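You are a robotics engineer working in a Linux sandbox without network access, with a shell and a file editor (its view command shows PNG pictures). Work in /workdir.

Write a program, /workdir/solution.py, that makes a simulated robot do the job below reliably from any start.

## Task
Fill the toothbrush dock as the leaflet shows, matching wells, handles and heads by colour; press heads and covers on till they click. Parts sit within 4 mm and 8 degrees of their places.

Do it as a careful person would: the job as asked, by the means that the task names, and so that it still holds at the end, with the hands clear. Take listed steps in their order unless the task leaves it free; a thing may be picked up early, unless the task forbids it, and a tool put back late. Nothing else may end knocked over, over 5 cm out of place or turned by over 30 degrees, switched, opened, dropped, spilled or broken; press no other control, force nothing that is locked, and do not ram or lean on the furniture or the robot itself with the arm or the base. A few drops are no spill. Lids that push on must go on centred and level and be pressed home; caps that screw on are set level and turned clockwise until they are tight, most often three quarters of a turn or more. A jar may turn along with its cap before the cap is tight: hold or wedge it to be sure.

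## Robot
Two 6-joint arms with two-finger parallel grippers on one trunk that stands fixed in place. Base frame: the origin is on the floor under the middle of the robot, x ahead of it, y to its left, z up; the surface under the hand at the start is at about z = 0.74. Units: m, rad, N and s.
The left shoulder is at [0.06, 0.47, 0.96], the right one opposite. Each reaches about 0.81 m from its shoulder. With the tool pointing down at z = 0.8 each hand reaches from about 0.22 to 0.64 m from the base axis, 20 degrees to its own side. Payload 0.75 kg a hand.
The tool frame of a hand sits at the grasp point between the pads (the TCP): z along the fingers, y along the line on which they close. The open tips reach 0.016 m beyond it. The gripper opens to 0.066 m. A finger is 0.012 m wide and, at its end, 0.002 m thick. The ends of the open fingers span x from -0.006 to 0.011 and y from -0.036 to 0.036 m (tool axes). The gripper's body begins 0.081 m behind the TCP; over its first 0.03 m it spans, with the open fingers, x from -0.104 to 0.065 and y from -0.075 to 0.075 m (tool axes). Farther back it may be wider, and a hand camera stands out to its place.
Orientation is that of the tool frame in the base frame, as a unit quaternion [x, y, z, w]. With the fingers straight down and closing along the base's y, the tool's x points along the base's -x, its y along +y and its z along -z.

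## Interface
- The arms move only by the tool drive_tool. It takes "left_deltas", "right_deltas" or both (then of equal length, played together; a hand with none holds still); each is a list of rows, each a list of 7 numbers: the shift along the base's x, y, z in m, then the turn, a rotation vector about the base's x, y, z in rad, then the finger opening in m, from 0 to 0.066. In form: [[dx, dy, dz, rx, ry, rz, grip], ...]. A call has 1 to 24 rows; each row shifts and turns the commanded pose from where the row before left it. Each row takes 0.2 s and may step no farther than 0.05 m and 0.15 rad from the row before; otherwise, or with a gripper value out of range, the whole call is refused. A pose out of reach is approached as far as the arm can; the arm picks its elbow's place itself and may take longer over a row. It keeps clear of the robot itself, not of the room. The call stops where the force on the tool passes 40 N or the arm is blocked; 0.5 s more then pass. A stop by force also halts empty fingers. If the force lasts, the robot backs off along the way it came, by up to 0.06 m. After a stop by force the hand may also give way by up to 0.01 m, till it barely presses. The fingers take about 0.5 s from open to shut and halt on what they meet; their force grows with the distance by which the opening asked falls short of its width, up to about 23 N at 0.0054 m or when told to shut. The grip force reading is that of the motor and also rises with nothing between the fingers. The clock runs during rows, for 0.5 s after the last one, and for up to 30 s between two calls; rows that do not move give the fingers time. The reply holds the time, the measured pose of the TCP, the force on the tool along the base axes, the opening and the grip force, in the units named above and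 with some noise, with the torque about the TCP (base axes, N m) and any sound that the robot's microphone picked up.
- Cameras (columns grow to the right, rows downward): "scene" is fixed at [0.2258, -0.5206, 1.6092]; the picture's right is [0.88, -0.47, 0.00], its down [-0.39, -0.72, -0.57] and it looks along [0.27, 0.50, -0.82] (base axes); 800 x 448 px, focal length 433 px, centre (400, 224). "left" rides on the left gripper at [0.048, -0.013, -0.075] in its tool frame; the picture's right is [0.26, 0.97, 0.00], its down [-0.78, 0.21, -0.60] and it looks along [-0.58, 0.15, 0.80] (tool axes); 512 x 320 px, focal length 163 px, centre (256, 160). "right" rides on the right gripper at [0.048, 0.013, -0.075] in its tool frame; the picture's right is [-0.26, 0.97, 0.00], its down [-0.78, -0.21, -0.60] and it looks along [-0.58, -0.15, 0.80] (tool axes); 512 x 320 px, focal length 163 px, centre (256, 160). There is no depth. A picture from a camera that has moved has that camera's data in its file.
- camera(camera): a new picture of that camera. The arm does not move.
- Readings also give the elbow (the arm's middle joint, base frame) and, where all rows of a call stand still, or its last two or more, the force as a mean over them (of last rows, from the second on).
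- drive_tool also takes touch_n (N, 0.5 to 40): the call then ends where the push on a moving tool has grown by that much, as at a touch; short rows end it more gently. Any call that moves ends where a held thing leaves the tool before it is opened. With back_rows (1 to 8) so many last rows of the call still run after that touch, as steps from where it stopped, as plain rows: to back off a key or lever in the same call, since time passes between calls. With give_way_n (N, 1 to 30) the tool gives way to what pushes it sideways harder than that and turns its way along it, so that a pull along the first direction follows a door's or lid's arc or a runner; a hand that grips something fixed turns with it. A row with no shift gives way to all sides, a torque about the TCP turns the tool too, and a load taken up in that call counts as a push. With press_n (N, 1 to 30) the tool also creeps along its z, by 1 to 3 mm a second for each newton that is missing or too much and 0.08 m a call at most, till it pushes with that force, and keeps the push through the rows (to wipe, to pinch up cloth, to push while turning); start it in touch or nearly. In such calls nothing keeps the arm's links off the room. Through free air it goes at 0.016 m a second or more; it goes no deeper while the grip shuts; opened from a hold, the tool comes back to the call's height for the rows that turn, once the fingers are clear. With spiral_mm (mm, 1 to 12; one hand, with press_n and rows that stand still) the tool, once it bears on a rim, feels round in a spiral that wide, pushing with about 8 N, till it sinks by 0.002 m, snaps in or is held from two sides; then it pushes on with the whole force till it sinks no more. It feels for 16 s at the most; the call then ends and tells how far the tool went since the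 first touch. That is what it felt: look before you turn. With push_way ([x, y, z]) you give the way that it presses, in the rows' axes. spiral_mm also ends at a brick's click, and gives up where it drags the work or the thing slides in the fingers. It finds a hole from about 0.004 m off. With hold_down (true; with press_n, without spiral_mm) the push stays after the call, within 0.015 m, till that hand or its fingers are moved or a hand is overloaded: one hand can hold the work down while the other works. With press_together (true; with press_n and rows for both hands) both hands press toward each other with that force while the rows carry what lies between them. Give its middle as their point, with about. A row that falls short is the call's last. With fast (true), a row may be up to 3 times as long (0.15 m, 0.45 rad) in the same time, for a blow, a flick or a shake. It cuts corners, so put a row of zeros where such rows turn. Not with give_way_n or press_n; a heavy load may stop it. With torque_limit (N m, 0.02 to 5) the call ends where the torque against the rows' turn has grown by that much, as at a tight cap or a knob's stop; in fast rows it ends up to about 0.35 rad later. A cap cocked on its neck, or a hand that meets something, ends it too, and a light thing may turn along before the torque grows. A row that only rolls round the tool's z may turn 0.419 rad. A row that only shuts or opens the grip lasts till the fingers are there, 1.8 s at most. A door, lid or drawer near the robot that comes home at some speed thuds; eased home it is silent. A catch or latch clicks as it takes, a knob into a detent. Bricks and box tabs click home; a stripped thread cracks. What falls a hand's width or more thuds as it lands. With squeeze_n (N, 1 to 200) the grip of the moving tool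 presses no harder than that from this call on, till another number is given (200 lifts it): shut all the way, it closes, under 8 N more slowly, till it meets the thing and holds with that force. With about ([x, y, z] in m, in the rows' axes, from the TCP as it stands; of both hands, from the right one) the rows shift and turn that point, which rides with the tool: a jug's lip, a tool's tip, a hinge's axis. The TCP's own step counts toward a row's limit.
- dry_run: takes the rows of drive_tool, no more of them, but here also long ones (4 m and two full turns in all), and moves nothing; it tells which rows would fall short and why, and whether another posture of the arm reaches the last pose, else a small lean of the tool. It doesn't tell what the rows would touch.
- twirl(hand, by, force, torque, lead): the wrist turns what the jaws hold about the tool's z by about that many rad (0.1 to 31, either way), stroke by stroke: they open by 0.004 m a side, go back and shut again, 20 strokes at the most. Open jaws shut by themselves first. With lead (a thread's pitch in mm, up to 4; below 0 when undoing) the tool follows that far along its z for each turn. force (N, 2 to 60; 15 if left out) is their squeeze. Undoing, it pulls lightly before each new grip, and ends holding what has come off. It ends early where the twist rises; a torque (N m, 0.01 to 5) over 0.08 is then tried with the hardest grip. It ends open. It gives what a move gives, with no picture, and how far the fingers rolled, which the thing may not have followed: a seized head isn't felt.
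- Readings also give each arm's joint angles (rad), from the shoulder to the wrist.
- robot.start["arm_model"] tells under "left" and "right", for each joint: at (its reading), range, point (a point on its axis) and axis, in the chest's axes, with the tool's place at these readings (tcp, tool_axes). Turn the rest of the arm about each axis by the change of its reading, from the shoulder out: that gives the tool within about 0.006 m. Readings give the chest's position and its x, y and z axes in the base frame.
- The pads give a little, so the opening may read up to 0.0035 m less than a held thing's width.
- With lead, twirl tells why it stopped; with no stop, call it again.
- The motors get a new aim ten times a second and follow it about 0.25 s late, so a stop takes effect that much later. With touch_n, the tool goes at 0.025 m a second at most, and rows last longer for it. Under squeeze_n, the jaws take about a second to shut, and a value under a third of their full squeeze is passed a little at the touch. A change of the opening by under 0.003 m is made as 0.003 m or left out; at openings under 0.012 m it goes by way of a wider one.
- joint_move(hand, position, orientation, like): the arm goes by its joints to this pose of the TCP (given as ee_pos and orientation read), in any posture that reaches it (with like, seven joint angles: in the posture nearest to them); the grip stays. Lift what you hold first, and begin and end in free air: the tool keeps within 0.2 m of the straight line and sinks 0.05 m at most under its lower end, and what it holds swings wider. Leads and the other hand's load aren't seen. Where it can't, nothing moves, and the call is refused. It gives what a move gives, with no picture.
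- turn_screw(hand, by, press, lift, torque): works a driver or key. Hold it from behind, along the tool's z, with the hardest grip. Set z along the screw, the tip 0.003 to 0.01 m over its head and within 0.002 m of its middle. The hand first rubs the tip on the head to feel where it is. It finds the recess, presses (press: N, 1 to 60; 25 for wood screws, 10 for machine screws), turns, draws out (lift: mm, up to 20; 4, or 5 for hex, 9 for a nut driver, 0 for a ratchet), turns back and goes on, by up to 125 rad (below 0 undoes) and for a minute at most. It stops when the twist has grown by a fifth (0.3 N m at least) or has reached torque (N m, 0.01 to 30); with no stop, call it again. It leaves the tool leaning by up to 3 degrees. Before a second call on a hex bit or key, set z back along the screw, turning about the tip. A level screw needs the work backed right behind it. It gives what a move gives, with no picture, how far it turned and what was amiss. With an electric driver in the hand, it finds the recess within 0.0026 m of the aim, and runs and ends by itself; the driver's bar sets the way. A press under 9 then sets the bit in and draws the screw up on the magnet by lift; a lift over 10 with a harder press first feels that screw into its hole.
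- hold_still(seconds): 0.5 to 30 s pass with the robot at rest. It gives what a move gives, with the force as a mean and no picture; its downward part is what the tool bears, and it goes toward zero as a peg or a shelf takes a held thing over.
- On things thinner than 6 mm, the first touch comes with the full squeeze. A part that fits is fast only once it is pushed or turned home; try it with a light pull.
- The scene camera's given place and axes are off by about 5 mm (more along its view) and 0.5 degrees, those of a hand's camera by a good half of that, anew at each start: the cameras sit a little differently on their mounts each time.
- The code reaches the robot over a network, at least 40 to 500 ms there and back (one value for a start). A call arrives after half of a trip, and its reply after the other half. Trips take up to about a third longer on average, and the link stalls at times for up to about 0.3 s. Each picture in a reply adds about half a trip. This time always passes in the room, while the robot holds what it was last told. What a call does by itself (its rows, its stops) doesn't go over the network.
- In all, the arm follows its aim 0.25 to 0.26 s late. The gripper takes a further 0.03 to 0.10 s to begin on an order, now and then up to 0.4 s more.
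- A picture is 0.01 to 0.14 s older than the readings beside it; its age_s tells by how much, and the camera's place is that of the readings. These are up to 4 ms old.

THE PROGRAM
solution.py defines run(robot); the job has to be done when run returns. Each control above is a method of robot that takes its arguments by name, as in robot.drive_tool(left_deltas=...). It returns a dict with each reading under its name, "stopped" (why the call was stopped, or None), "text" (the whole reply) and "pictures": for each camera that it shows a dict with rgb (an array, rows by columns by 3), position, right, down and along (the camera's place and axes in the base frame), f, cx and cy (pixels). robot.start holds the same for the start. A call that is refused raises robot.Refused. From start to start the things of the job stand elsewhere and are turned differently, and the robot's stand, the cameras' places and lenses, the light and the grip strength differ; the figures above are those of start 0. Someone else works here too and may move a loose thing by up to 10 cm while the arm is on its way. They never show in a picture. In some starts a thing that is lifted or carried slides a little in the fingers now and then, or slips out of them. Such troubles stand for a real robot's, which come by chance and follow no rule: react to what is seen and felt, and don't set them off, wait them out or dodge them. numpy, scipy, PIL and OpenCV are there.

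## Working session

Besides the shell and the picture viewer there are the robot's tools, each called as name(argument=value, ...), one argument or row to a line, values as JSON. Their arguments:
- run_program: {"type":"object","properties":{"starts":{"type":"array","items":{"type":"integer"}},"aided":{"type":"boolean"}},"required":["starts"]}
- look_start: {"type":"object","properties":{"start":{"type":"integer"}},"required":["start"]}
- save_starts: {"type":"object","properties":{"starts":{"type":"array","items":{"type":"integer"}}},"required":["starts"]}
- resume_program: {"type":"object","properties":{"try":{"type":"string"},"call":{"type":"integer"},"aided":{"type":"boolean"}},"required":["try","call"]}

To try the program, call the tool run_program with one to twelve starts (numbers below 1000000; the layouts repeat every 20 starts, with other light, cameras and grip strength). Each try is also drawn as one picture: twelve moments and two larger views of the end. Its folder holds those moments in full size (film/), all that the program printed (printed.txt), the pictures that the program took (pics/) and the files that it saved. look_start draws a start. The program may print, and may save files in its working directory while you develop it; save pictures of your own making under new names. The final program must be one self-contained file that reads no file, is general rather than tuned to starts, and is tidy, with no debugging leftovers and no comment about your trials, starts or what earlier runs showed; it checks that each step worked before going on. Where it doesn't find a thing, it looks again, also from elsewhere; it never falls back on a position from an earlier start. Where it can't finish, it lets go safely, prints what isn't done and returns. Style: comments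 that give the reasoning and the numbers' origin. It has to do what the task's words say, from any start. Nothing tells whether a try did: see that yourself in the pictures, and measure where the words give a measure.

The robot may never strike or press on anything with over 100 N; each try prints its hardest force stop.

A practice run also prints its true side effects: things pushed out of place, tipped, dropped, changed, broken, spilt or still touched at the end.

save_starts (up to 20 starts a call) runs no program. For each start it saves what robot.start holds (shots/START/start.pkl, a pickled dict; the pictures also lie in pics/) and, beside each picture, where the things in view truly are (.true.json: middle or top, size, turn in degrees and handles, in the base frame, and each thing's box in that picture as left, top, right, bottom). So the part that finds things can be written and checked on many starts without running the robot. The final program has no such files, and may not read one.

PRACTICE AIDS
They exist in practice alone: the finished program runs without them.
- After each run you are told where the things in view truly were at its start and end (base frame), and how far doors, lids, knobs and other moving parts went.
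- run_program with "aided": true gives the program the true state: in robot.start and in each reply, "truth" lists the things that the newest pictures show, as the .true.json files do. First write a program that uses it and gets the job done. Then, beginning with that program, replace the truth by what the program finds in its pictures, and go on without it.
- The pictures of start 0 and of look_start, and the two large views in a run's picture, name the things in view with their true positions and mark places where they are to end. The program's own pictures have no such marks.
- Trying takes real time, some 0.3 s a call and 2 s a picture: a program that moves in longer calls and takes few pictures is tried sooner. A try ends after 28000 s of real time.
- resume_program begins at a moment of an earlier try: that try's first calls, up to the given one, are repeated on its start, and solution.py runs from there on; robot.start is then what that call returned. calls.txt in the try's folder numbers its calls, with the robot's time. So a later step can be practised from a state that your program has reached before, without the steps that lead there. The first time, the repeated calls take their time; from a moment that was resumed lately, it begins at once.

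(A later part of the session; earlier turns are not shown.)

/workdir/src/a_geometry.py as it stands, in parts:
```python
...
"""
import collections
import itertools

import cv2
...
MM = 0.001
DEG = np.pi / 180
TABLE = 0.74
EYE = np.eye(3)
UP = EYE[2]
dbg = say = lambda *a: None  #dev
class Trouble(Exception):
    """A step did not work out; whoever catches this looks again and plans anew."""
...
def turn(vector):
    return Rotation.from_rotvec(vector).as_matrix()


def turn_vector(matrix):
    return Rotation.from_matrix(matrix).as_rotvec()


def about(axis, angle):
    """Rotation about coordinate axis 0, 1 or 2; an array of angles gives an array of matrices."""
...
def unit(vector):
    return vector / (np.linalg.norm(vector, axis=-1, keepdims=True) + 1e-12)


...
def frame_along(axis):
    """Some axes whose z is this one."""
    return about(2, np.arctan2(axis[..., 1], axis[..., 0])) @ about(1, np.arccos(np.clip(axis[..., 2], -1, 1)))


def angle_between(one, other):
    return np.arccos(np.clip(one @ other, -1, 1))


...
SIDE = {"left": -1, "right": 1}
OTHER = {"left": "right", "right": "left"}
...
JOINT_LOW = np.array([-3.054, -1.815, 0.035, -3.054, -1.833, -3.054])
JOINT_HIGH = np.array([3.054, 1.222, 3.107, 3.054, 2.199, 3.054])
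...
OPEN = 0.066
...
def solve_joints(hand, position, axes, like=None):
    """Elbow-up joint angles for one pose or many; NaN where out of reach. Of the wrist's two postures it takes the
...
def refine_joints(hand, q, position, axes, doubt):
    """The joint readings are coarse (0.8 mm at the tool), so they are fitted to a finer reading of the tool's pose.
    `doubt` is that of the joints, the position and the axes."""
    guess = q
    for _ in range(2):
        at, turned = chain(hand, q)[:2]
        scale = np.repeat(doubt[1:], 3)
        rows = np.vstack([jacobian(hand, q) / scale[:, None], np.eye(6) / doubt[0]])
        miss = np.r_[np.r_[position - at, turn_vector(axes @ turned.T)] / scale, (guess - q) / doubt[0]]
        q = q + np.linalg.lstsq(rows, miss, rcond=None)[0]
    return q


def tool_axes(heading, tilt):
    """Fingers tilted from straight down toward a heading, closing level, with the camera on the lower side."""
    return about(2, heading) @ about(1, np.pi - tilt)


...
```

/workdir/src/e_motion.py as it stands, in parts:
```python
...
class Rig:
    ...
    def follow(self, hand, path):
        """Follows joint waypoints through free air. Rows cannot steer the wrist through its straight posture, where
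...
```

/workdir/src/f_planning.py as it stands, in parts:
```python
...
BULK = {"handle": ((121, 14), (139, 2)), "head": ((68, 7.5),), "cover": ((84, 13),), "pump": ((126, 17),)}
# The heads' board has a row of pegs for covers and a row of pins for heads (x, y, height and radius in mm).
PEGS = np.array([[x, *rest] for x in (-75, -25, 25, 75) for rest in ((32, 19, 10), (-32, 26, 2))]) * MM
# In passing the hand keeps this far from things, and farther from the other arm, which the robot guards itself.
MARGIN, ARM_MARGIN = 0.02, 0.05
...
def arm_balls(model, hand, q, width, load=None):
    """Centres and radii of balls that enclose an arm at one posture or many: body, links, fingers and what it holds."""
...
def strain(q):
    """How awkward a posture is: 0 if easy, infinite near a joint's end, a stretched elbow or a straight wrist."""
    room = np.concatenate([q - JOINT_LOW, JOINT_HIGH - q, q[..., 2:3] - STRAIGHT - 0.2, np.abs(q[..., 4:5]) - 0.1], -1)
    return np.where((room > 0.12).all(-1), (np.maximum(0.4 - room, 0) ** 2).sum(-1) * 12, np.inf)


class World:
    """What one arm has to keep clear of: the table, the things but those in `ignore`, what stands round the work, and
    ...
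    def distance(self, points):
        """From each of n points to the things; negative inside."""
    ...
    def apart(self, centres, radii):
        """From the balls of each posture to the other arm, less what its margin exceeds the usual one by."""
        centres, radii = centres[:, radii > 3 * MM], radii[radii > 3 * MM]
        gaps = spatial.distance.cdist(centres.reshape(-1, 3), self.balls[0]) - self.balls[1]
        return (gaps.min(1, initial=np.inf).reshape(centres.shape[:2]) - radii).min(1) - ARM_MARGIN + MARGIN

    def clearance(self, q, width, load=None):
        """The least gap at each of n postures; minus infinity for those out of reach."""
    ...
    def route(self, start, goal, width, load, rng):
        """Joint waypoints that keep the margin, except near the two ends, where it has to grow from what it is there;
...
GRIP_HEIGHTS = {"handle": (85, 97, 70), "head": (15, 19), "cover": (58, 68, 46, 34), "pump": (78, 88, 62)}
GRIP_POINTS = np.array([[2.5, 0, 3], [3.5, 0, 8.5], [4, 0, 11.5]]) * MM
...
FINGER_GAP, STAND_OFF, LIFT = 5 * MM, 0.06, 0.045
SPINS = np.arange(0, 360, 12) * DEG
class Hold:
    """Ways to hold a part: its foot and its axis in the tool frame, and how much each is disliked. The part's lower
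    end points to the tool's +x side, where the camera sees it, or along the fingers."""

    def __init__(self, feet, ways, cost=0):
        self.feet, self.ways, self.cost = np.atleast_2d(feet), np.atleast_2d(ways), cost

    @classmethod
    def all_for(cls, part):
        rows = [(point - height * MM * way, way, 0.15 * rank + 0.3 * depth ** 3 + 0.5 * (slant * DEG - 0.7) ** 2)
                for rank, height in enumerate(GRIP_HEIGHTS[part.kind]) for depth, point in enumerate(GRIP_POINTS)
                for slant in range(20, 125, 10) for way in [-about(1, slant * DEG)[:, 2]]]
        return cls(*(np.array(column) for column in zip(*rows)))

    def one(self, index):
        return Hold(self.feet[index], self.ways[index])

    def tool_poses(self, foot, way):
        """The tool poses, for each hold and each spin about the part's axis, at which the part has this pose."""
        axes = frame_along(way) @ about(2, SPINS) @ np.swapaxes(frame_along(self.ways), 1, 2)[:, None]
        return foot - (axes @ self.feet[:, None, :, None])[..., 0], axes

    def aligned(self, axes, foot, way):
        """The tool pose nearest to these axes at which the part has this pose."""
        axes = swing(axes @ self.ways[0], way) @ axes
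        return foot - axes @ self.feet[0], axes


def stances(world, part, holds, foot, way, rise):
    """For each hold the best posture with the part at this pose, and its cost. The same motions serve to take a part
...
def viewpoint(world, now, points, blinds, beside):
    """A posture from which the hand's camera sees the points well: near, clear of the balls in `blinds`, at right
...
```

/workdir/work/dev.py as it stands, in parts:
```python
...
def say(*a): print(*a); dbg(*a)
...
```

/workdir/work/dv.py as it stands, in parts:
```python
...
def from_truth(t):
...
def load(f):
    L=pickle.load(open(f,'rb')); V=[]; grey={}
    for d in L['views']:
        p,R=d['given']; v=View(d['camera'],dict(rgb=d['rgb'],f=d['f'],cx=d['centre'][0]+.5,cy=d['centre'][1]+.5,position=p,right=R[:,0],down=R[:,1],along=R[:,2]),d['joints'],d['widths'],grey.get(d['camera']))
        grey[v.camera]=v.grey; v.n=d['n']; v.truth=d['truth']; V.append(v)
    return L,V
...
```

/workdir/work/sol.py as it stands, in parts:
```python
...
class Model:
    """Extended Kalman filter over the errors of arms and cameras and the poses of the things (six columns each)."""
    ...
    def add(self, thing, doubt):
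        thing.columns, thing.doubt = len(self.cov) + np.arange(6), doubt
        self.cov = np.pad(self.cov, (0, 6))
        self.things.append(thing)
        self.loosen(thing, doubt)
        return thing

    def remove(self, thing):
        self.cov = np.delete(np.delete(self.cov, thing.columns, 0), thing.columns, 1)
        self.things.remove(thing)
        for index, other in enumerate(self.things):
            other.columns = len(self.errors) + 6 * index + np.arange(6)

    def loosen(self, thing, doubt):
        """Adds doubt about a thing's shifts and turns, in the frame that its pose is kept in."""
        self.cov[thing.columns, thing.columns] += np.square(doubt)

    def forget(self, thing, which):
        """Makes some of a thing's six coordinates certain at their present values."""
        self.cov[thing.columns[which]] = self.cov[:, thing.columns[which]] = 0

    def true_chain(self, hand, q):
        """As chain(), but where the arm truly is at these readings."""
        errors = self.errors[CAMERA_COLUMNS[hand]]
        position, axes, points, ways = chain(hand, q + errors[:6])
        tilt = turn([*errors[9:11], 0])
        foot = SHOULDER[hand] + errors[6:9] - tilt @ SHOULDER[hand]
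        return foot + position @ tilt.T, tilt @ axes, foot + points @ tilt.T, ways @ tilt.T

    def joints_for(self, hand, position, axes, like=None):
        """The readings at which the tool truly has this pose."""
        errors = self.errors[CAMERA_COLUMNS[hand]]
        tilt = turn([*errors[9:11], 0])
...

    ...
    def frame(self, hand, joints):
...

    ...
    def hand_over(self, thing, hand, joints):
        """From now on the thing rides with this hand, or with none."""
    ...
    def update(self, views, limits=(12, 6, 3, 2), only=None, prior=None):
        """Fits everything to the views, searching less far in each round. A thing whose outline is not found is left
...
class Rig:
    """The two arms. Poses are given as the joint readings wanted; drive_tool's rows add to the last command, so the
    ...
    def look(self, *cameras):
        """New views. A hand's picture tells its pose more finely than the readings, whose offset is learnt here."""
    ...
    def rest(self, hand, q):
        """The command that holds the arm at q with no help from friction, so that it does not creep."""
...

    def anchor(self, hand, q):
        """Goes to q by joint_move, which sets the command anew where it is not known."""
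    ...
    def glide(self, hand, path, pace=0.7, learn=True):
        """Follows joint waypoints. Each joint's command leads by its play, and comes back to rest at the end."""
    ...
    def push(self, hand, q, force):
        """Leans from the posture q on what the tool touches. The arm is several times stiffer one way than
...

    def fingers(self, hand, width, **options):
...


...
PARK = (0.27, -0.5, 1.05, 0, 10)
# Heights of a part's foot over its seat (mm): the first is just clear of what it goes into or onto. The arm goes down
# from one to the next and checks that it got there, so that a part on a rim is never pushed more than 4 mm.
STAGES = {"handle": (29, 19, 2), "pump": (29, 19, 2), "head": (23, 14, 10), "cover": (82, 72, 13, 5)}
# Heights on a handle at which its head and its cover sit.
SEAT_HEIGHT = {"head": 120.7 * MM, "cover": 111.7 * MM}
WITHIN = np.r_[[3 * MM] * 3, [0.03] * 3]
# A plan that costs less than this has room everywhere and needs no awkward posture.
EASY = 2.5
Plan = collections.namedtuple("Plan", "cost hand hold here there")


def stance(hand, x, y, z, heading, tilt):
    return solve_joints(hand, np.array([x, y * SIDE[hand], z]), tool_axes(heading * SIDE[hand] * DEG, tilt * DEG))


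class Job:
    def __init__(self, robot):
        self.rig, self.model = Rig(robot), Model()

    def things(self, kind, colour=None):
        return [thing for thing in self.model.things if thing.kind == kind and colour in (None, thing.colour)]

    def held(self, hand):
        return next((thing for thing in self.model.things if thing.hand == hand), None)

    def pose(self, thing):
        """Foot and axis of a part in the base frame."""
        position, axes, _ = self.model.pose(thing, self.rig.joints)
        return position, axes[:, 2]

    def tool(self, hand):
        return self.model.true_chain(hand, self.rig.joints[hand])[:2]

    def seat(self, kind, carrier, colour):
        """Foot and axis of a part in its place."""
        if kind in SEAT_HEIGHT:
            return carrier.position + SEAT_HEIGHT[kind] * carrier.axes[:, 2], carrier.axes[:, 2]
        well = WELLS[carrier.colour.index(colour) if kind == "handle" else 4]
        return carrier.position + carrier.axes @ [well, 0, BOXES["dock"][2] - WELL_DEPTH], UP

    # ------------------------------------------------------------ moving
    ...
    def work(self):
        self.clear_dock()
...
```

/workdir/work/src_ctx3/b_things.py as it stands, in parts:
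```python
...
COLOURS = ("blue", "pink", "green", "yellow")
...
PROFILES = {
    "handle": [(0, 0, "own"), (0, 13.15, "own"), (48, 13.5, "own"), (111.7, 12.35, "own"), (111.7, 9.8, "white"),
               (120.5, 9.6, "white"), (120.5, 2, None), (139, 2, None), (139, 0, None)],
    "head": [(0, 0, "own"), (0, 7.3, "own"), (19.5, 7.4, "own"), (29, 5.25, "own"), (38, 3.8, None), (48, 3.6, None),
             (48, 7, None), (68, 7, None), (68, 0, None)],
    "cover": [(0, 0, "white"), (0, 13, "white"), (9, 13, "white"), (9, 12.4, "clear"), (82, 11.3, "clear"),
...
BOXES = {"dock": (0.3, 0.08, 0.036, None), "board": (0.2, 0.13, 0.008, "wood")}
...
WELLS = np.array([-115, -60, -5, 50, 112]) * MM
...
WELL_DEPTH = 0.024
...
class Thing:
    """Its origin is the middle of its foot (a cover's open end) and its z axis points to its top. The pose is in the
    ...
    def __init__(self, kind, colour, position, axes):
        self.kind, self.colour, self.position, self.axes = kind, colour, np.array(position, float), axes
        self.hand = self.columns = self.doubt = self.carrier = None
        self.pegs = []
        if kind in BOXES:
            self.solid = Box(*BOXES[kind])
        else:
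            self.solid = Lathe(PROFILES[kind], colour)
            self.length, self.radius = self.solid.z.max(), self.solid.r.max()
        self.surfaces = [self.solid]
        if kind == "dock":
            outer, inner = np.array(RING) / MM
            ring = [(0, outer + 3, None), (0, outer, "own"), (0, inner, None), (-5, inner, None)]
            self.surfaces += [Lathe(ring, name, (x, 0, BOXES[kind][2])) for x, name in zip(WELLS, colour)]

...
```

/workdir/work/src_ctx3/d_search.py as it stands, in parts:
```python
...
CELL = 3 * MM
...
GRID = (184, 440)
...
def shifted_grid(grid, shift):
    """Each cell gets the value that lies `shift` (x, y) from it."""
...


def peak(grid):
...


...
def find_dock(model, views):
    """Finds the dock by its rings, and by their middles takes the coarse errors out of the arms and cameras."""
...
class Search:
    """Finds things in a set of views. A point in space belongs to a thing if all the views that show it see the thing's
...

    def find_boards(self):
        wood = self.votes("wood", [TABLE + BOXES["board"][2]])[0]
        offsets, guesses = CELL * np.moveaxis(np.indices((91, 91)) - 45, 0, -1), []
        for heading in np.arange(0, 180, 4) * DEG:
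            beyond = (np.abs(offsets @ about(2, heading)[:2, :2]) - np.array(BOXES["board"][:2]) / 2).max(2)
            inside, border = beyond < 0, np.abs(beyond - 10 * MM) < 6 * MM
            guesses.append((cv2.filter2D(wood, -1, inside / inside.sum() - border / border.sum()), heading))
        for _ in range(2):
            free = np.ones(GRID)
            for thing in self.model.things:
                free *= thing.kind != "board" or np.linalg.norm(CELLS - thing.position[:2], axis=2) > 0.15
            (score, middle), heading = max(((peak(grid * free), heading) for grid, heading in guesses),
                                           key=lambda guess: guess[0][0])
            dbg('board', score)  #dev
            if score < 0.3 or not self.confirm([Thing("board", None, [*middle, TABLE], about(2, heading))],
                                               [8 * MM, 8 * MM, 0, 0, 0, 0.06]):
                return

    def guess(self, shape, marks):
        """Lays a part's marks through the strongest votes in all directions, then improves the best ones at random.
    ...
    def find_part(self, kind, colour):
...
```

```bash
cd /workdir && python3 - <<'E'
p='src/f_planning.py'; s=open(p).read()
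s=s.replace('''(x, y, height and radius in mm).
PEGS = np.array([[x, *rest] for x in (-75, -25, 25, 75) for rest in ((32, 19, 10), (-32, 26, 2))]) * MM''','''(x, y, height and radius in mm).
PEGS = np.array([[x, y, 19, radius] for x in (-75, -25, 25, 75) for y, radius in ((32, 10), (-32, 2))]) * MM''')
old=s[s.index('    @classmethod\n    def all_for'):s.index('    def one(self, index)')]
new='''    @classmethod
    def all_for(cls, kind):
        rows = [(point - height * MM * way, way, 0.15 * rank + 0.3 * depth ** 3 + 0.5 * (slant * DEG - 0.7) ** 2)
                for rank, height in enumerate(GRIP_HEIGHTS[kind]) for depth, point in enumerate(GRIP_POINTS)
                for slant in range(20, 125, 10) for way in [-about(1, slant * DEG)[:, 2]]]
        return cls(*(np.array(column) for column in zip(*rows)))

    @classmethod
    def of(cls, part):
        return cls(part.position, part.axes[:, 2])

'''
s=s.replace(old,new)
s+='''

# Heights of a part's foot over its seat (mm): the first is just clear of what it goes into or onto. The arm goes down
# from one to the next and checks that it got there, so that a part on a rim is never pushed more than 4 mm.
STAGES = {"handle": (29, 19, 2), "pump": (29, 19, 2), "head": (23, 14, 10), "cover": (82, 72, 13, 5)}
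# Heights on a handle at which its head and its cover sit.
SEAT_HEIGHT = {"head": 120.7 * MM, "cover": 111.7 * MM}
# A plan that costs less than this has room everywhere and needs no awkward posture; a stop on the table costs extra.
EASY, STOP_COST = 2.5, 2
Plan = collections.namedtuple("Plan", "cost hand hold here there")


class Seat(collections.namedtuple("Seat", "kind colour carrier")):
    """The place of one part: a well of the dock, or the top of a handle."""

    def pose(self):
        """Foot and axis of the part when it is home."""
        position, axes = self.carrier.position, self.carrier.axes
        if self.kind in SEAT_HEIGHT:
            return position + SEAT_HEIGHT[self.kind] * axes[:, 2], axes[:, 2]
        well = WELLS[self.carrier.colour.index(self.colour) if self.colour else 4]
        return position + axes @ [well, 0, BOXES["dock"][2] - WELL_DEPTH], UP

    def filling(self):
        foot, way = self.pose()
        return Thing(self.kind, self.colour, foot, frame_along(way))


class Planner:
    """Chooses the next move for one kind of part, as things stand. `whim` adds chance to the choice of hold, so that a
    move that has failed is not repeated just so."""

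    def __init__(self, model, joints, kind, rng, whim):
        self.model, self.joints, self.shape = model, joints, Thing(kind, None, np.zeros(3), EYE)
        self.holds = Hold.all_for(kind)
        self.holds.cost = self.holds.cost + whim * rng.random(len(self.holds.cost))
        for part in model.things:
            if part.hand and part.kind == kind:
                self.holds = Hold(np.vstack([self.holds.feet, part.position]), np.vstack([self.holds.ways, part.axes[:, 2]]),
                                  np.r_[self.holds.cost, EASY])
        self.taking, self.seating = functools.cache(self.taking), functools.cache(self.seating)

    def postures(self, foot, way, rise, ignore=(), extra=()):
        """For each hand the costs and postures of all holds with the part at this pose."""
        return {hand: stances(World(self.model, hand, (), ignore, extra), self.shape, self.holds, foot, way, rise)
                for hand in SIDE}

    def taking(self, part):
        if part.hand:
            count = len(self.holds.cost)
            return {part.hand: (np.r_[np.full(count - 1, np.inf), -EASY], [self.joints[part.hand]] * count)}
        return self.postures(part.position, part.axes[:, 2], LIFT, [part])

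    def seating(self, seat, filled=frozenset()):
        foot, way = seat.pose()
        # A part that is on its seat but not home is in nobody's way.
        there = [part for part in self.model.things if part.kind == seat.kind and np.linalg.norm(part.position - foot) < 0.02]
        return self.postures(foot, way, STAGES[seat.kind][0] * MM, there, [other.filling() for other in filled])

    def join(self, taking, setting):
        """The best hand and hold for both ends of a move."""
        plans = []
        for hand in taking:
            costs = self.holds.cost + taking[hand][0] + setting[hand][0]
            index = costs.argmin()
            plans.append(Plan(costs[index], hand, self.holds.one(index), taking[hand][1][index], setting[hand][1][index]))
        return min(plans, key=lambda plan: plan.cost)

    def order(self, seats):
        """The seats in the order to fill them: the last is the one that is easiest to reach between all the others."""
        seats, order = list(seats), []
        while len(seats) > 1:
            last = min(seats, key=lambda seat: min((self.holds.cost + costs).min() for costs, _ in
                                                   self.seating(seat, frozenset(seats) - {seat}).values()))
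            seats.remove(last)
            order.insert(0, last)
        return seats + order

    def stops(self, part, near):
        """Poses in which the part can stand or lie free on the table, the best places first."""
        spots = np.mgrid[0.33:0.57:9j, -0.42:0.42:29j, TABLE:TABLE:1j].reshape(3, -1).T
        room = World(self.model, "left", ignore=[part]).distance(spots + 0.01 * UP)
        liking = np.minimum(room, 0.1) - 0.15 * np.abs(spots[:, 1] - near[1]) - 0.15 * np.abs(spots[:, 0] - 0.42)
        for _ in range(10):
            best = liking.argmax()
            if room[best] > 0.045:
                yield spots[best], UP
            if room[best] > part.length / 2 + 0.02:
                for way in about(2, SPINS[::5])[..., 0]:
                    yield spots[best] + part.radius * UP - part.length / 2 * way, way
            liking[np.linalg.norm(spots - spots[best], axis=1) < 0.07] = -np.inf

    def by_stop(self, part, seat):
        """The cost of a move to a free place on the table and one from there to the seat (if there is one yet), the
        plan of the first, and the pose at the stop. Standing is liked better than lying, for it does not roll."""
        here = self.model.pose(part, self.joints)[0]
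        stops = list(self.stops(part, (here + 2 * seat.carrier.position) / 3 if seat else here))
        best = np.inf, None, None
        for count, stop in enumerate(sorted(stops[:30], key=lambda stop: -stop[1][2]) + stops[30:]):
            postures = self.postures(*stop, LIFT, [part])
            plan = self.join(self.taking(part), postures)
            cost = plan.cost + 1 - stop[1][2] + (self.join(postures, self.seating(seat)).cost if seat else 0)
            if cost < best[0]:
                best = cost, plan, stop
            if best[0] < EASY + 0.15 * count:
                break
        return best

    def next_move(self, seats, parts):
        """The part, its seat, the plan, and the stop on the table if the plan leads to one; None if there is no way."""
        best = np.inf, None
        for rank, seat in enumerate(self.order(seats)):
            plans = sorted(((self.join(self.taking(part), self.seating(seat)), part) for part in parts
                            if part.colour == seat.colour), key=lambda option: option[0].cost)
            options = [(plan.cost, (part, seat, plan, None)) for plan, part in plans]
            if plans and plans[0][0].cost > EASY + STOP_COST:
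                part = min((part for _, part in plans), key=lambda part: min(costs.min() for costs, _ in self.taking(part).values()))
                cost, plan, stop = self.by_stop(part, seat)
                options.append((cost + STOP_COST, (part, seat, plan, stop)))
            for cost, move in options:
                if cost + 4 * rank < best[0]:
                    best = cost + 4 * rank, move
            if best[0] < 4 * (rank + 1) + EASY:
                break
        return best[1]
'''
open(p,'w').write(s)
p='src/a_geometry.py'; s=open(p).read()
s=s.replace('import collections\n','import collections\nimport functools\n')
open(p,'w').write(s)
p='src/b_things.py'; s=open(p).read()
s=s.replace('self.hand = self.columns = self.doubt = self.carrier = None','self.hand = self.columns = self.doubt = self.seat = None')
open(p,'w').write(s)
E
cat > src/g_job.py <<'E'
# ---------------------------------------------------------------- the job

# Poses of the right hand (x, y, z, heading and tilt in degrees; the left one mirrors them) from which the two cameras
# see the whole table from several sides, and the pose in which it waits.
SURVEY = ((0.33, -0.39, 0.99, 80, -5), (0.36, -0.57, 0.99, 80, 15), (0.59, -0.51, 1.0, 110, 5), (0.57, -0.37, 0.99, 110, -5),
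          (0.52, -0.26, 0.99, 80, -5), (0.44, -0.1, 0.99, 35, -5), (0.47, -0.14, 0.99, -50, -5), (0.3, -0.15, 1.0, 10, 40))
PARK = (0.27, -0.5, 1.05, 0, 10)
# The leaflet's steps, with the colours that each needs.
STEPS = {"handle": COLOURS, "head": COLOURS, "cover": (None,) * 4, "pump": (None,)}
# How far things may be from where they were last seen: any thing, one that was touched, one that stands in the dock
# and was touched, and one in the fingers (tool axes), which the pads keep centred but let slide and pivot.
DRIFT = np.array([0.3 * MM, 0.3 * MM, 0, 0, 0, 0.002])
TOUCHED = np.r_[[3 * MM] * 3, [0.03] * 3]
NUDGED = np.array([MM, MM, 0, 0, 0, 0.003])
IN_HAND = np.array([2.5 * MM, 0, 2.5 * MM, 0, 0.06, 0])


def stance(hand, x, y, z, heading, tilt):
    return solve_joints(hand, np.array([x, y * SIDE[hand], z]), tool_axes(heading * SIDE[hand] * DEG, tilt * DEG))


def unseen(fits, due):
    """Whether too little of a thing's outline was found where it should show."""
    return fits < 0.3 * due - 3


class Job:
    def __init__(self, robot):
        self.rig, self.model, self.rng = Rig(robot), Model(), np.random.default_rng(0)
        self.mishaps = 0

    def things(self, kind):
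        return [thing for thing in self.model.things if thing.kind == kind]

    def held(self, hand):
        return next((thing for thing in self.model.things if thing.hand == hand), None)

    def pose(self, thing):
        """Foot and axis of a part in the base frame."""
        position, axes, _ = self.model.pose(thing, self.rig.joints)
        return position, axes[:, 2]

    def tool(self, hand):
        return self.model.true_chain(hand, self.rig.joints[hand])[:2]

    def open_seats(self, kind):
        if kind in SEAT_HEIGHT:
            # A cover shuts its handle off, so it has to wait for the head.
            handles = [part for part in self.things("handle") if part.seat] if kind == "head" else [
                head.seat.carrier for head in self.things("head") if head.seat]
            seats = [Seat(kind, handle.colour if kind == "head" else None, handle) for handle in handles]
        else:
            seats = [Seat(kind, colour, dock) for dock in self.things("dock") for colour in STEPS[kind]]
        return [seat for seat in seats if all(part.seat != seat for part in self.things(kind))]

    def sits(self, part, seat):
        """Whether the part is home: within the task's 4 mm and 8 degrees, less what the pictures may be off."""
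        (foot, way), (position, axis) = seat.pose(), self.pose(part)
        return np.linalg.norm(position - foot) < 3.5 * MM and angle_between(axis, way) < 6 * DEG

    # ------------------------------------------------------------ moving

    def in_the_way(self, hand, postures):
        """Whether the other arm is too near to this one at any of the postures."""
        world = World(self.model, hand, [self.rig.joints[OTHER[hand]]])
        return world.apart(*arm_balls(self.model, hand, np.array(postures), OPEN, self.held(hand))).min() < MARGIN

    def travel(self, hand, goal, insist=True):
        """Goes through free air to a posture; the other arm is parked first if there is no way past it."""
        rig = self.rig
        if hand in rig.adrift:
            rig.anchor(hand, rig.joints[hand])
        world = World(self.model, hand, [rig.joints[OTHER[hand]]])
        path = not self.in_the_way(hand, [goal]) and world.route(rig.joints[hand], goal, rig.widths[hand], self.held(hand), self.rng)
        if path:
            rig.follow(hand, path)
        elif insist:
            self.travel(OTHER[hand], stance(OTHER[hand], *PARK), False)
            self.travel(hand, goal, False)
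        else:
            raise Trouble(f"the {hand} hand finds no free way")

    def park(self, hand):
        self.travel(hand, stance(hand, *PARK))

    def slide(self, hand, position, axes, stride=12 * MM, learn=False):
        """Moves the tool straight to a true pose, by `stride` a row."""
        start, turned = self.tool(hand)
        shares = np.linspace(0, 1, int(np.linalg.norm(position - start) / stride) + 2)[1:, None]
        path = self.model.joints_for(hand, start + shares * (position - start),
                                     turn(shares * turn_vector(axes @ turned.T)) @ turned, self.rig.joints[hand])
        if not ((path > JOINT_LOW) & (path < JOINT_HIGH)).all():
            raise Trouble(f"the {hand} hand cannot reach")
        self.rig.glide(hand, path, learn=learn)

    def shift(self, hand, vector, stride=12 * MM):
        position, axes = self.tool(hand)
        self.slide(hand, position + vector, axes, stride)

    def settle(self, hand, hold, foot, way, tolerance):
        """Brings the hand to where a part so held has this pose. Every new command ends about 1 mm off at random, so
        it tries till the miss across the part's axis is within the tolerance, which eases as it goes."""
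        goal = hold.aligned(self.tool(hand)[1], foot, way)
        for attempt in range(8):
            position, axes = self.tool(hand)
            miss = position + axes @ hold.feet[0] - foot
            dbg('    settle', miss * 1e3)  #dev
            if (np.linalg.norm(np.cross(miss, way)) < tolerance * (1 + 0.15 * attempt) and abs(miss @ way) < 2 * MM
                    and angle_between(axes @ hold.ways[0], way) < DEG * (1 + 0.2 * attempt)):
                return
            self.slide(hand, *goal, learn=True)
        raise Trouble(f"the {hand} hand does not get to its place")

    # ------------------------------------------------------------ looking

    def tour(self):
        """Pictures of the whole table. After a mishap they are taken from somewhat different places."""
        for hand in SIDE:
            self.park(hand)
        views = self.rig.look("scene")
        for hand in SIDE:
            for pose in SURVEY:
                pose = pose + min(self.mishaps, 2) * self.rng.uniform(-1, 1, 5) * [0.015, 0.02, 0, 10, 5]
                postures = np.array([stance(hand, *(pose + [0, 0, rise, 0, 0])) for rise in (0, 0.04, 0.08, 0.12)])
                gaps = World(self.model, hand).clearance(postures, OPEN, self.held(hand))
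                postures = postures[(gaps > 1.5 * MARGIN) & np.isfinite(strain(postures))]
                if len(postures):
                    self.travel(hand, postures[0])
                    views += self.rig.look(hand)
            self.park(hand)
        return views

    def missing(self, kind):
        """The colours in which parts of this kind have not been found."""
        found = collections.Counter(part.colour for part in self.things(kind))
        return list((collections.Counter(STEPS[kind]) - found).elements())

    def survey(self):
        """Looks at the whole table, forgets what is not where it was, and seeks all that is missing."""
        model, views, prior = self.model, self.tour(), None
        self.views = views  #dev
        if model.things:
            search = self.revise(views)
        else:
            prior = model.errors, model.cov.copy()
            if not find_dock(model, views):
                raise Trouble("the dock is not in sight")
            model.update(views, (10, 6, 3, 2))
            search = Search(model, views)
        search.find_boards()
        # The large and coloured things come first: they refine the cameras, and hide no more of the rest.
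        for kinds in (["handle"], ["pump", "head", "cover"]):
            for kind in kinds:
                for colour in self.missing(kind):
                    search.find_part(kind, colour)
            if prior:
                model.update(views, (4, 3, 2), prior=prior)
        for board in self.things("board"):
            spots = np.reshape([(head.position - board.position) @ board.axes for head in self.things("head")], (-1, 3))
            across = spots[(np.abs(spots) < [0.1, 0.065, 0.02]).all(1), 1]
            if len(across) and not len(board.pegs):
                board.pegs = PEGS * [1, -np.sign(across.mean()), 1, 1]
        for kind in STEPS:
            for seat, part in itertools.product(self.open_seats(kind), self.things(kind)):
                if part.colour == seat.colour and not part.hand and not part.seat and self.sits(part, seat):
                    part.seat = seat
        say('survey t %.0f' % self.rig.reply['t'], len(model.things), 'things; missing', [(k, c) for k in STEPS for c in self.missing(k)])  #dev

    def revise(self, views):
        """Fits the known things to a new tour. What has clicked onto a handle goes where that goes."""
        model = self.model
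        for thing in model.things:
            model.loosen(thing, IN_HAND if thing.hand else NUDGED if thing.seat or thing.kind in BOXES else TOUCHED)
        support = model.update(views, (6, 3, 2))
        dbg('revise', *[f'{thing} {support[thing].astype(int)}' for thing in model.things])  #dev
        search, dock = Search(model, views), self.things("dock")[0]
        if unseen(*support[dock]):
            search.follow_dock(dock, [part for part in model.things if part.seat])
            support = model.update(views, (6, 3, 2))
        for thing in list(model.things):
            if thing.seat and thing.seat.carrier is not dock:
                gone = thing.seat.carrier not in model.things
            else:
                gone = thing is not dock and not thing.hand and (unseen(*support[thing]) or support[thing][0] < 10)
            if gone:
                say('  gone', thing)  #dev
                model.remove(thing)
        return search

    def inspect(self, *things):
        """Fits all things to new pictures. These ones are sought farther if need be, and must be found."""
        model = self.model
        for thing in model.things:
            model.loosen(thing, DRIFT)
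        views = self.rig.look(*SIDE, "scene")
        support = model.update(views, (10, 5, 2))
        self.views = views  #dev
        say('  look', *[f'{thing} {support[thing].astype(int)}' for thing in things], '| low:', *[f'{thing} {s.astype(int)}' for thing, s in support.items() if s[0] < 0.35 * s[1] and s[1] > 15])  #dev
        lost = [thing for thing in things if unseen(*support[thing])]
        if lost:
            for thing in lost:
                model.loosen(thing, 3 * (IN_HAND if thing.hand else NUDGED if thing.kind == "dock" else TOUCHED))
            support = model.update(views, (28, 16, 8, 4, 2), only=lost)
            say('  wide', *[f'{thing} {support[thing].astype(int)}' for thing in lost])  #dev
        self.check(*things)  #dev
        for thing in lost:
            if unseen(*support[thing]):
                raise Trouble(f"the {thing} is not where it was")

    def watch(self, hand, points, postures):
        """Puts the idle hand where it sees the points from the side and is clear of the other's postures."""
        worker = OTHER[hand]
        axes = self.model.true_chain(worker, postures[-1])[1]
        q = viewpoint(World(self.model, hand, [self.rig.joints[worker], *postures]), self.rig.joints[hand], points,
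                      arm_balls(self.model, worker, postures[-1], 0.03), axes[:, 2] - axes[:, 0])
        self.travel(hand, stance(hand, *PARK) if q is None else q)

    # ------------------------------------------------------------ handling

    def grips(self, hand, part):
        """Whether the opening fits the part; the pads give by up to 3.5 mm, and parts taper."""
        return -6 * MM < self.rig.widths[hand] - 2 * part.radius < 2 * MM

    def take(self, part, plan):
        """Takes the part and lifts it; gives False, having touched nothing, if the plan no longer fits its pose."""
        rig, model, hand, hold = self.rig, self.model, plan.hand, plan.hold
        position, axes = model.true_chain(hand, plan.here)[:2]
        before = model.joints_for(hand, position - STAND_OFF * axes[:, 2], axes, plan.here)
        if self.in_the_way(hand, [plan.here]):
            self.park(OTHER[hand])
        self.travel(hand, before)
        model.loosen(part, TOUCHED * ([1, 1, 0.1, 0.1, 0.1, 0] if part.axes[2, 2] > 0.95 else [1, 1, 0.2, 0.5, 0.5, 2]))
        self.inspect(part)
        goal = hold.aligned(axes, *self.pose(part))
        if np.linalg.norm(goal[0] - position) > 6 * MM or angle_between(goal[1][:, 1], axes[:, 1]) > 8 * DEG:
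            return False
        rig.fingers(hand, 2 * (part.radius + FINGER_GAP))
        self.slide(hand, *goal)
        self.settle(hand, hold, *self.pose(part), 1.2 * MM)
        rig.fingers(hand, 0)
        say('  width %.1f' % (rig.widths[hand] * 1e3))  #dev
        if not self.grips(hand, part):
            self.let_go(hand, part)
            model.remove(part)
            raise Trouble(f"the {part} is not in the fingers")
        model.hand_over(part, hand, rig.joints)
        # The pads centre the part and turn it square to them.
        part.position[1] = 0
        part.axes = frame_along(unit(part.axes[:, 2] * [1, 0, 1]))
        model.forget(part, slice(None))
        model.loosen(part, IN_HAND + [0, 0.4 * MM, 0, 0.015, 0, 0.015])
        self.shift(hand, LIFT * UP, 8 * MM)
        return True

    def let_go(self, hand, part):
        rig = self.rig
        rig.push(hand, rig.joints[hand], 0 * UP)
        rig.fingers(hand, 2 * (part.radius + FINGER_GAP))
        if part.hand:
            self.model.hand_over(part, None, rig.joints)
            self.model.loosen(part, TOUCHED)
        self.shift(hand, -STAND_OFF * self.tool(hand)[1][:, 2])
        rig.fingers(hand, OPEN)

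    def carry(self, part, plan, foot, way, height):
        """Brings the held part to `height` over a pose, with the other hand looking on."""
        model, hand = self.model, plan.hand
        axes = model.true_chain(hand, plan.there)[1]
        over = model.joints_for(hand, *plan.hold.aligned(axes, foot + height * UP, way), plan.there)
        sight = OTHER[hand], foot + np.outer(height + np.array([-0.02, 0, 0.025]), UP)
        self.watch(*sight, [*np.linspace(self.rig.joints[hand], over, 4)[1:-1], plan.there, over])
        watching = self.rig.command[OTHER[hand]]
        self.travel(hand, over)
        if self.rig.command[OTHER[hand]] is not watching:
            self.watch(*sight, [plan.there, over])

    def look_in_hand(self, part, *others):
        if not self.grips(part.hand, part):
            raise Trouble(f"the {part} has slipped")
        self.model.loosen(part, IN_HAND / 2)
        for other in others:
            self.model.loosen(other, NUDGED)
        self.inspect(part, *others)

    def height(self, part, seat):
        foot, way = seat.pose()
        return (self.pose(part)[0] - foot) @ way

    def lower(self, part, seat, height):
        """Moves the held part to `height` over its seat; tells whether it got there."""
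        foot, way = seat.pose()
        self.slide(part.hand, *Hold.of(part).aligned(self.tool(part.hand)[1], foot + height * way, way), 4 * MM)
        say('  stage %.0f' % (height * 1e3), (self.pose(part)[0] - foot) * 1e3, np.array(self.rig.reply[part.hand + '_contact_force']))  #dev
        return self.height(part, seat) < height + 3 * MM

    def insert(self, part, seat):
        """Lines the part up by the pictures and lowers it; where it lands on a rim, it lifts it and starts again."""
        first, *stages = np.array(STAGES[part.kind]) * MM
        for _ in range(4):
            for _ in range(2):
                self.look_in_hand(part, seat.carrier)
                foot, way = seat.pose()
                self.settle(part.hand, Hold.of(part), foot + first * way, way, 0.8 * MM)
            if all(self.lower(part, seat, height) for height in stages):
                return
            self.lower(part, seat, first + 3 * MM)
        raise Trouble(f"the {part} does not go in")

    def press(self, part, seat):
        """Pushes the part home along its seat's axis: lightly into a well, and harder and harder, up to the 30 N that
        a push fit may need, till a head or cover clicks. Tells whether it did."""
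        rig, hand, (foot, way), clicks = self.rig, part.hand, seat.pose(), self.rig.clicks
        for force in (5, 10, 15, 20, 25, 30) if part.kind in SEAT_HEIGHT else (4,):
            aim = Hold.of(part).aligned(self.tool(hand)[1], foot + self.height(part, seat) * way, way)
            rig.push(hand, self.model.joints_for(hand, *aim, rig.joints[hand]), -force * way)
            say('  push', force, (self.pose(part)[0] - foot) * 1e3, np.array(self.rig.reply[hand + '_contact_force']))  #dev
            if rig.clicks > clicks:
                return True
        return part.kind not in SEAT_HEIGHT

    def fit(self, part, seat, plan):
        rig, hand = self.rig, plan.hand
        self.carry(part, plan, *seat.pose(), (STAGES[part.kind][0] + 8) * MM)
        clicks = rig.clicks
        self.insert(part, seat)
        for _ in range(3):
            if rig.clicks > clicks or self.press(part, seat):
                break
            rig.push(hand, rig.joints[hand], 0 * UP)
            self.look_in_hand(part, seat.carrier)
        clicked = rig.clicks > clicks
        part.seat = seat if clicked else None
        self.let_go(hand, part)
        self.model.loosen(seat.carrier, NUDGED)
        self.inspect(part, seat.carrier)
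        say('  final', (self.pose(part)[0] - seat.pose()[0]) * 1e3, 'tilt %.1f' % (angle_between(self.pose(part)[1], seat.pose()[1]) / DEG), 'clicked', clicked)  #dev
        if not clicked and not self.sits(part, seat):
            raise Trouble(f"the {part} is not home")
        part.seat = seat
        self.mishaps = 0

    def set_aside(self, part, stop, plan):
        """Stands or lays the held part on the table."""
        hand, (foot, way) = plan.hand, stop
        self.carry(part, plan, foot, way, LIFT)
        self.look_in_hand(part)
        for height in (6 * MM, 0):
            self.slide(hand, *Hold.of(part).aligned(self.tool(hand)[1], foot + height * UP, way), 5 * MM)
        self.rig.push(hand, self.rig.joints[hand], -4 * UP)
        self.let_go(hand, part)
        self.inspect(part)

    def move(self, part, seat, plan, stop):
        say('aside' if stop else 'fit', part, plan.hand, 't %.0f' % self.rig.reply['t'], 'cost %.2f' % plan.cost, 'slant %.0f' % (angle_between(-plan.hold.ways[0], UP) / DEG), plan.hold.feet[0] * 1e3, 'q', plan.there, *((stop[0] * 1e3, stop[1]) if stop else ()))  #dev
        if part.hand or self.take(part, plan):
            if stop:
                self.set_aside(part, stop, plan)
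            else:
                self.fit(part, seat, plan)

    def recover(self):
        """Gets both hands out of whatever they were in: a held part straight up, empty fingers straight back."""
        for hand in SIDE:
            part = self.held(hand)
            position, axes = self.tool(hand)
            if part and not self.grips(hand, part):
                self.model.remove(part)
            elif part and part.seat:
                self.let_go(hand, part)
            elif part and position[2] < TABLE + 0.26:
                self.shift(hand, (STAGES[part.kind][0] * MM if World(self.model, hand).distance(self.pose(part)[0][None])[0] < 5 * MM
                                  else 0.01) * UP, 6 * MM)
            if not self.held(hand) and self.rig.grip[hand] < OPEN:
                if World(self.model, hand).clearance(self.rig.joints[hand][None], OPEN)[0] < MARGIN:
                    self.shift(hand, -STAND_OFF * axes[:, 2])
                self.rig.fingers(hand, OPEN)

    # ------------------------------------------------------------ the steps of the leaflet

    def planner(self, kind):
        return Planner(self.model, self.rig.joints, kind, self.rng, self.mishaps)

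    def clear_dock(self):
        """Stands aside whatever lies over the wells."""
        dock = self.things("dock")[0]
        for part in list(self.model.things):
            if part.kind in PROFILES and not part.seat and not part.hand and part.axes[2, 2] < 0.95:
                points = (part.position + part.solid.corners @ part.axes.T - dock.position) @ dock.axes
                if (np.abs(points[:, :2]) < dock.solid.half[:2] - 5 * MM).all(1).any():
                    seat = Seat("pump", None, dock) if part.kind == "pump" else None
                    _, plan, stop = self.planner(part.kind).by_stop(part, seat)
                    if plan:
                        self.move(part, seat, plan, stop)

    def step(self, kind):
        """Fits all parts of one kind. A part takes one move, or two with a stop; the rest is for surprises."""
        for _ in range(4 * len(STEPS[kind]) + 2):
            seats, parts = self.open_seats(kind), [part for part in self.things(kind) if not part.seat]
            if not seats:
                return
            for part in filter(None, map(self.held, SIDE)):
                parts = [part]
            if parts and parts[0].kind != kind:
                break
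            move = self.planner(kind).next_move(seats, parts)
            if not move:
                break
            self.move(*move)
        raise Trouble(f"a {kind} is missing or out of reach")
E
cat > src/h_run.py <<'E'
def run(robot):
    job = Job(robot)
    job.work()
E
python3 - <<'E'
p='/workdir/src/d_search.py'; s=open(p).read()
s=s.replace('''        for _ in range(2):
            free = np.ones(GRID)''','''        for _ in range(2 - sum(thing.kind == "board" for thing in self.model.things)):
            free = np.ones(GRID)''')
s=s.replace('''    def find_boards(self):''','''    def follow_dock(self, dock, load):
        """Finds the known dock at a new place by the colours round its wells, and moves what it holds along."""
        radius = CELL * np.hypot(*(np.indices((23, 23)) - 11))
        band, beyond = (np.abs(radius - middle * MM) < 3 * MM for middle in (20, 30))
        things, self.model.things = self.model.things, []
        votes = [self.votes(colour, [TABLE + BOXES["dock"][2]])[0] for colour in dock.colour]
        self.model.things = things
        rings = [cv2.filter2D(grid, -1, band / band.sum() - beyond / beyond.sum()) for grid in votes]
        (strength, middle), axes = max(
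            ((peak(sum(shifted_grid(ring, well * axes[:2, 0]) for ring, well in zip(rings, WELLS))), axes)
             for axes in about(2, np.arange(0, 360, 2) * DEG)), key=lambda guess: guess[0][0])
        dbg('dock again', strength, middle)  #dev
        if strength < 0.8:
            raise Trouble("the dock is not in sight")
        origin, turned = dock.position, axes @ dock.axes.T
        for thing in [dock, *load]:
            thing.position, thing.axes = [*middle, TABLE] + turned @ (thing.position - origin), turned @ thing.axes
            self.model.loosen(thing, [5 * MM, 5 * MM, 0, 0, 0, 0.03])

    def find_boards(self):''')
open(p,'w').write(s)
E
cat > work/t22.py <<'E'
# dry planning of the whole job on truth models
from dv import *
import sol, json, glob
def truth_model(s):
    T={}
    for f in glob.glob(f'/workdir/shots/{s}/pics/*.true.json'):
        for t in json.load(open(f))['things']: T[(t['name'],tuple(t['centre']))]=t
    m=Model()
    for t in T.values():
        th=from_truth(t)
        if th: m.add(th,np.zeros(6))
    for b in m.things:
        if b.kind=='board':
            spots=np.reshape([(h.position-b.position)@b.axes for h in m.things if h.kind=='head'],(-1,3))
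            a=spots[(np.abs(spots)<[.1,.065,.02]).all(1),1]
            if len(a): b.pegs=PEGS*[1,-np.sign(a.mean()),1,1]
    return m
def dry(m,name):
    job=Job.__new__(Job); job.model=m; job.rng=np.random.default_rng(0); job.mishaps=0
    class R: joints={h:stance(h,*PARK) for h in SIDE}
    job.rig=R; out=[]
    def move(part,seat,plan,stop):
        if stop:
            part.position,part.axes=stop[0],frame_along(stop[1]); out.append('[%s %.1f %s]'%(plan.hand[0].upper(),plan.cost,'up' if stop[1][2]>.5 else 'lie'))
        else:
            part.position,w=seat.pose(); part.axes=EYE; part.seat=seat
            out.append('%s%s%s %.1f/%.0f'%(part.kind[:2],(part.colour or seat.carrier.colour[0])[0],plan.hand[0].upper(),plan.cost,angle_between(-plan.hold.ways[0],UP)/DEG))
    job.move=move; t0=time.time()
    job.clear_dock()
    for kind in STEPS:
        try: job.step(kind)
        except Trouble as e: out.append('TROUBLE %s(missing %d)'%(kind,len(job.missing(kind))))
    print(name,*out,'%.0fs'%(time.time()-t0),sep=', ',flush=True)
if __name__=='__main__':
    for i in sys.argv[1:]: dry(truth_model(int(i)),i)
E
python3 build.py && cd work && (OMP_NUM_THREADS=1 timeout 560 python3 t22.py 0 1 2 3 4 5 6 7 8 9 > a.txt 2>&1 & OMP_NUM_THREADS=1 timeout 560 python3 t22.py 10 11 12 13 14 15 16 17 18 19 > b.txt 2>&1; wait; cat a.txt b.txt)
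```

```text
0, [L 0.5 up], hayL 0.6/50, hagL 0.1/30, hapL 0.1/20, habL 0.1/20, heyR 0.6/50, hegR 0.7/40, hepR 0.6/50, hebR 9.5/40, coyR 1.3/90, cogR 1.4/80, copR 1.5/80, cobR 1.5/80, pubR 1.1/60, 33s
1, hayL 0.2/30, hagL 0.1/30, hapL 0.2/30, habL 0.2/30, heyR 0.6/50, hegR 0.6/30, hepR 0.6/20, hebR 0.5/20, coyR 1.6/50, cogR 5.0/80, copR 2.5/90, cobR 3.1/90, pubL 0.2/70, 36s
2, habL 0.1/20, hapL 0.1/20, hagL 0.1/20, hayL 0.1/20, [R 0.6 up], hebL 0.5/30, [R 0.5 up], hepL 0.5/30, hegR 1.7/60, heyR 0.7/50, [R 3.4 up], cobL 0.0/30, [R 1.1 up], copL 0.0/30, cogR 2.7/80, coyR 3.7/90, pubL 0.1/60, 48s
3, hayL 0.2/40, hagL 0.0/30, hapL 0.0/30, habL 0.1/20, heyR 1.5/60, [R 0.9 up], hegL 0.5/20, [R 0.8 up], hepL 0.5/20, [R 1.4 up], hebL 0.5/20, coyR 2.3/90, [R 1.2 up], cogL 0.2/30, copL 4.8/50, TROUBLE cover(missing 0), pubL 1.7/80, 72s
4, habL 0.4/30, hapL 0.1/30, hagL 0.1/20, hayL 0.1/20, [R 0.7 up], hebL 0.8/30, hepR 1.4/60, hegR 0.6/60, heyR 0.6/30, [R 0.1 up], cobL 0.3/40, [R 1.4 up], copL 0.2/40, cogR 1.0/60, coyR 1.6/50, [L 1.4 lie], pubL 0.5/70, 41s
5, [L 0.1 up], habL 2.4/70, hapL 0.6/80, hagL 0.1/30, hayL 0.1/20, [R 0.6 up], hebL 1.7/60, [R 0.5 up], hepL 1.0/40, hegR 1.1/60, heyR 0.7/50, copR 1.8/80, cogR 2.1/60, coyR 2.4/70, TROUBLE cover(missing 0), pubL 0.1/60, 89s
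6, habL 0.4/40, hapL 0.2/30, hagL 0.2/30, hayL 0.2/30, [R 1.1 up], hebL 0.6/50, hegR 0.7/60, [R 1.6 up], heyL 0.5/30, [R 0.7 up], hepL 0.6/30, [R 2.1 lie], cobL 1.9/50, [R 1.2 up], copL 0.2/40, cogR 0.3/50, coyR 0.9/90, pubL 1.6/80, 47s
7, habL 1.0/40, hapL 0.1/30, hagL 0.1/20, hayL 0.1/20, hepR 0.6/50, hebR 0.7/50, hegR 0.8/50, heyR 0.9/60, cobR 1.0/90, copR 1.2/90, coyR 1.8/60, cogR 3.7/90, pubL 0.4/60, 23s
8, hagL 0.7/40, [L 0.1 up], hayR 0.1/40, hapL 0.1/30, habL 0.0/30, hegR 0.8/50, heyR 0.7/50, [R 0.6 up], hepL 0.6/30, [R 0.5 up], hebL 0.6/30, cogR 1.2/90, [R 1.3 up], copL 0.2/40, coyR 1.2/90, [R 2.2 up], cobL 0.1/30, pubR 2.8/50, 30s
9, hayL 0.9/50, hagL 0.4/40, hapL 0.1/30, habL 0.1/20, heyR 0.9/60, [R 1.3 up], hegL 0.6/40, [R 0.7 up], hepL 0.5/30, [R 0.8 up], hebL 0.5/20, coyR 1.2/90, cogR 2.0/80, copL 4.6/40, cobL 2.6/60, [L 0.1 up], pubR 0.9/50, 29s
10, [R 1.8 up], hayL 2.1/60, hagL 0.9/50, hapL 0.5/40, habL 0.1/40, heyR 0.6/30, hegR 0.6/20, hepR 0.5/20, hebR 0.5/20, coyR 0.2/40, cogR 0.1/30, copR 1.7/80, [R 2.9 lie], cobR 1.1/90, TROUBLE pump(missing 0), 52s
11, hagL 0.1/30, hapL 0.1/20, habL 0.1/20, hayL 0.2/70, heyR 0.7/50, hegR 1.5/50, [R 0.6 up], hepL 0.5/20, [R 0.6 up], hebL 0.5/20, cogR 0.9/60, [R 2.7 lie], copL 1.1/90, [R 3.6 up], cobL 0.0/30, coyR 2.4/80, pubL 0.4/50, 61s
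12, hayL 0.1/20, hagL 0.1/30, hapL 0.1/20, habL 0.1/20, heyR 1.0/50, hegR 0.7/40, hepR 0.6/20, hebR 0.5/20, coyR 3.7/60, cogR 1.6/50, cobR 1.5/90, [R 2.8 lie], copR 1.4/80, pubL 0.3/70, 38s
13, hayL 0.4/40, hagL 0.0/30, hapL 0.0/30, habL 0.1/20, [R 0.6 up], heyL 0.7/40, hegR 2.0/60, hepR 1.0/60, hebR 0.7/60, cogR 2.3/80, copR 1.5/90, cobR 2.3/60, [R 2.6 lie], coyL 4.1/80, TROUBLE pump(missing 0), 70s
14, hayL 0.2/40, hagL 0.1/30, hapL 0.1/20, habL 0.1/20, heyR 0.6/30, hegR 0.6/30, hepR 0.6/50, hebR 0.6/30, coyR 0.2/40, cogR 0.2/40, copR 1.1/90, cobR 1.1/90, [L 0.1 up], pubR 1.2/50, 31s
15, habL 1.0/40, hapL 0.1/30, hagL 0.1/20, hayL 0.1/20, hebR 1.0/60, hepR 0.7/50, hegR 0.7/50, heyR 0.7/50, cobR 0.7/60, copR 1.1/90, coyR 1.4/90, cogR 2.2/50, pubL 0.1/60, 25s
16, [R 2.3 lie], hayL 0.2/30, hagL 0.1/30, hapL 0.1/30, habL 0.1/30, hegR 0.8/40, [R 1.3 up], heyL 0.7/40, hebR 0.5/20, hepR 8.5/70, [R 3.5 up], coyL 0.1/40, cogR 3.2/50, copR 6.3/100, [R 4.5 lie], cobR 1.0/90, pubL 0.4/70, 64s
17, habL 3.8/50, hapL 0.3/40, hagL 0.2/30, hayL 0.1/20, [R 1.0 up], hebL 0.7/50, hegR 0.7/40, heyR 0.6/30, [R 4.1 up], hepL 0.8/50, [R 1.5 up], cobL 0.8/60, copR 3.5/90, cogR 1.7/60, coyR 1.8/70, pubL 0.1/20, 34s
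18, habL 0.8/40, hapL 0.1/30, hagL 0.1/20, hayL 0.1/20, hebR 1.6/60, hepR 1.0/50, hegR 0.7/60, heyR 0.7/50, cobR 1.6/90, copR 1.3/90, coyR 2.2/90, cogR 7.8/100, pubL 0.1/60, 30s
19, habL 0.6/40, hapL 0.2/40, hagL 0.1/30, hayL 0.1/30, hepR 0.6/50, hegR 0.6/30, [R 1.4 up], hebL 0.7/50, heyR 0.6/20, [R 0.8 up], cobL 0.3/50, copR 3.1/60, cogR 2.3/80, coyR 5.9/80, pubL 0.1/70, 39s
```

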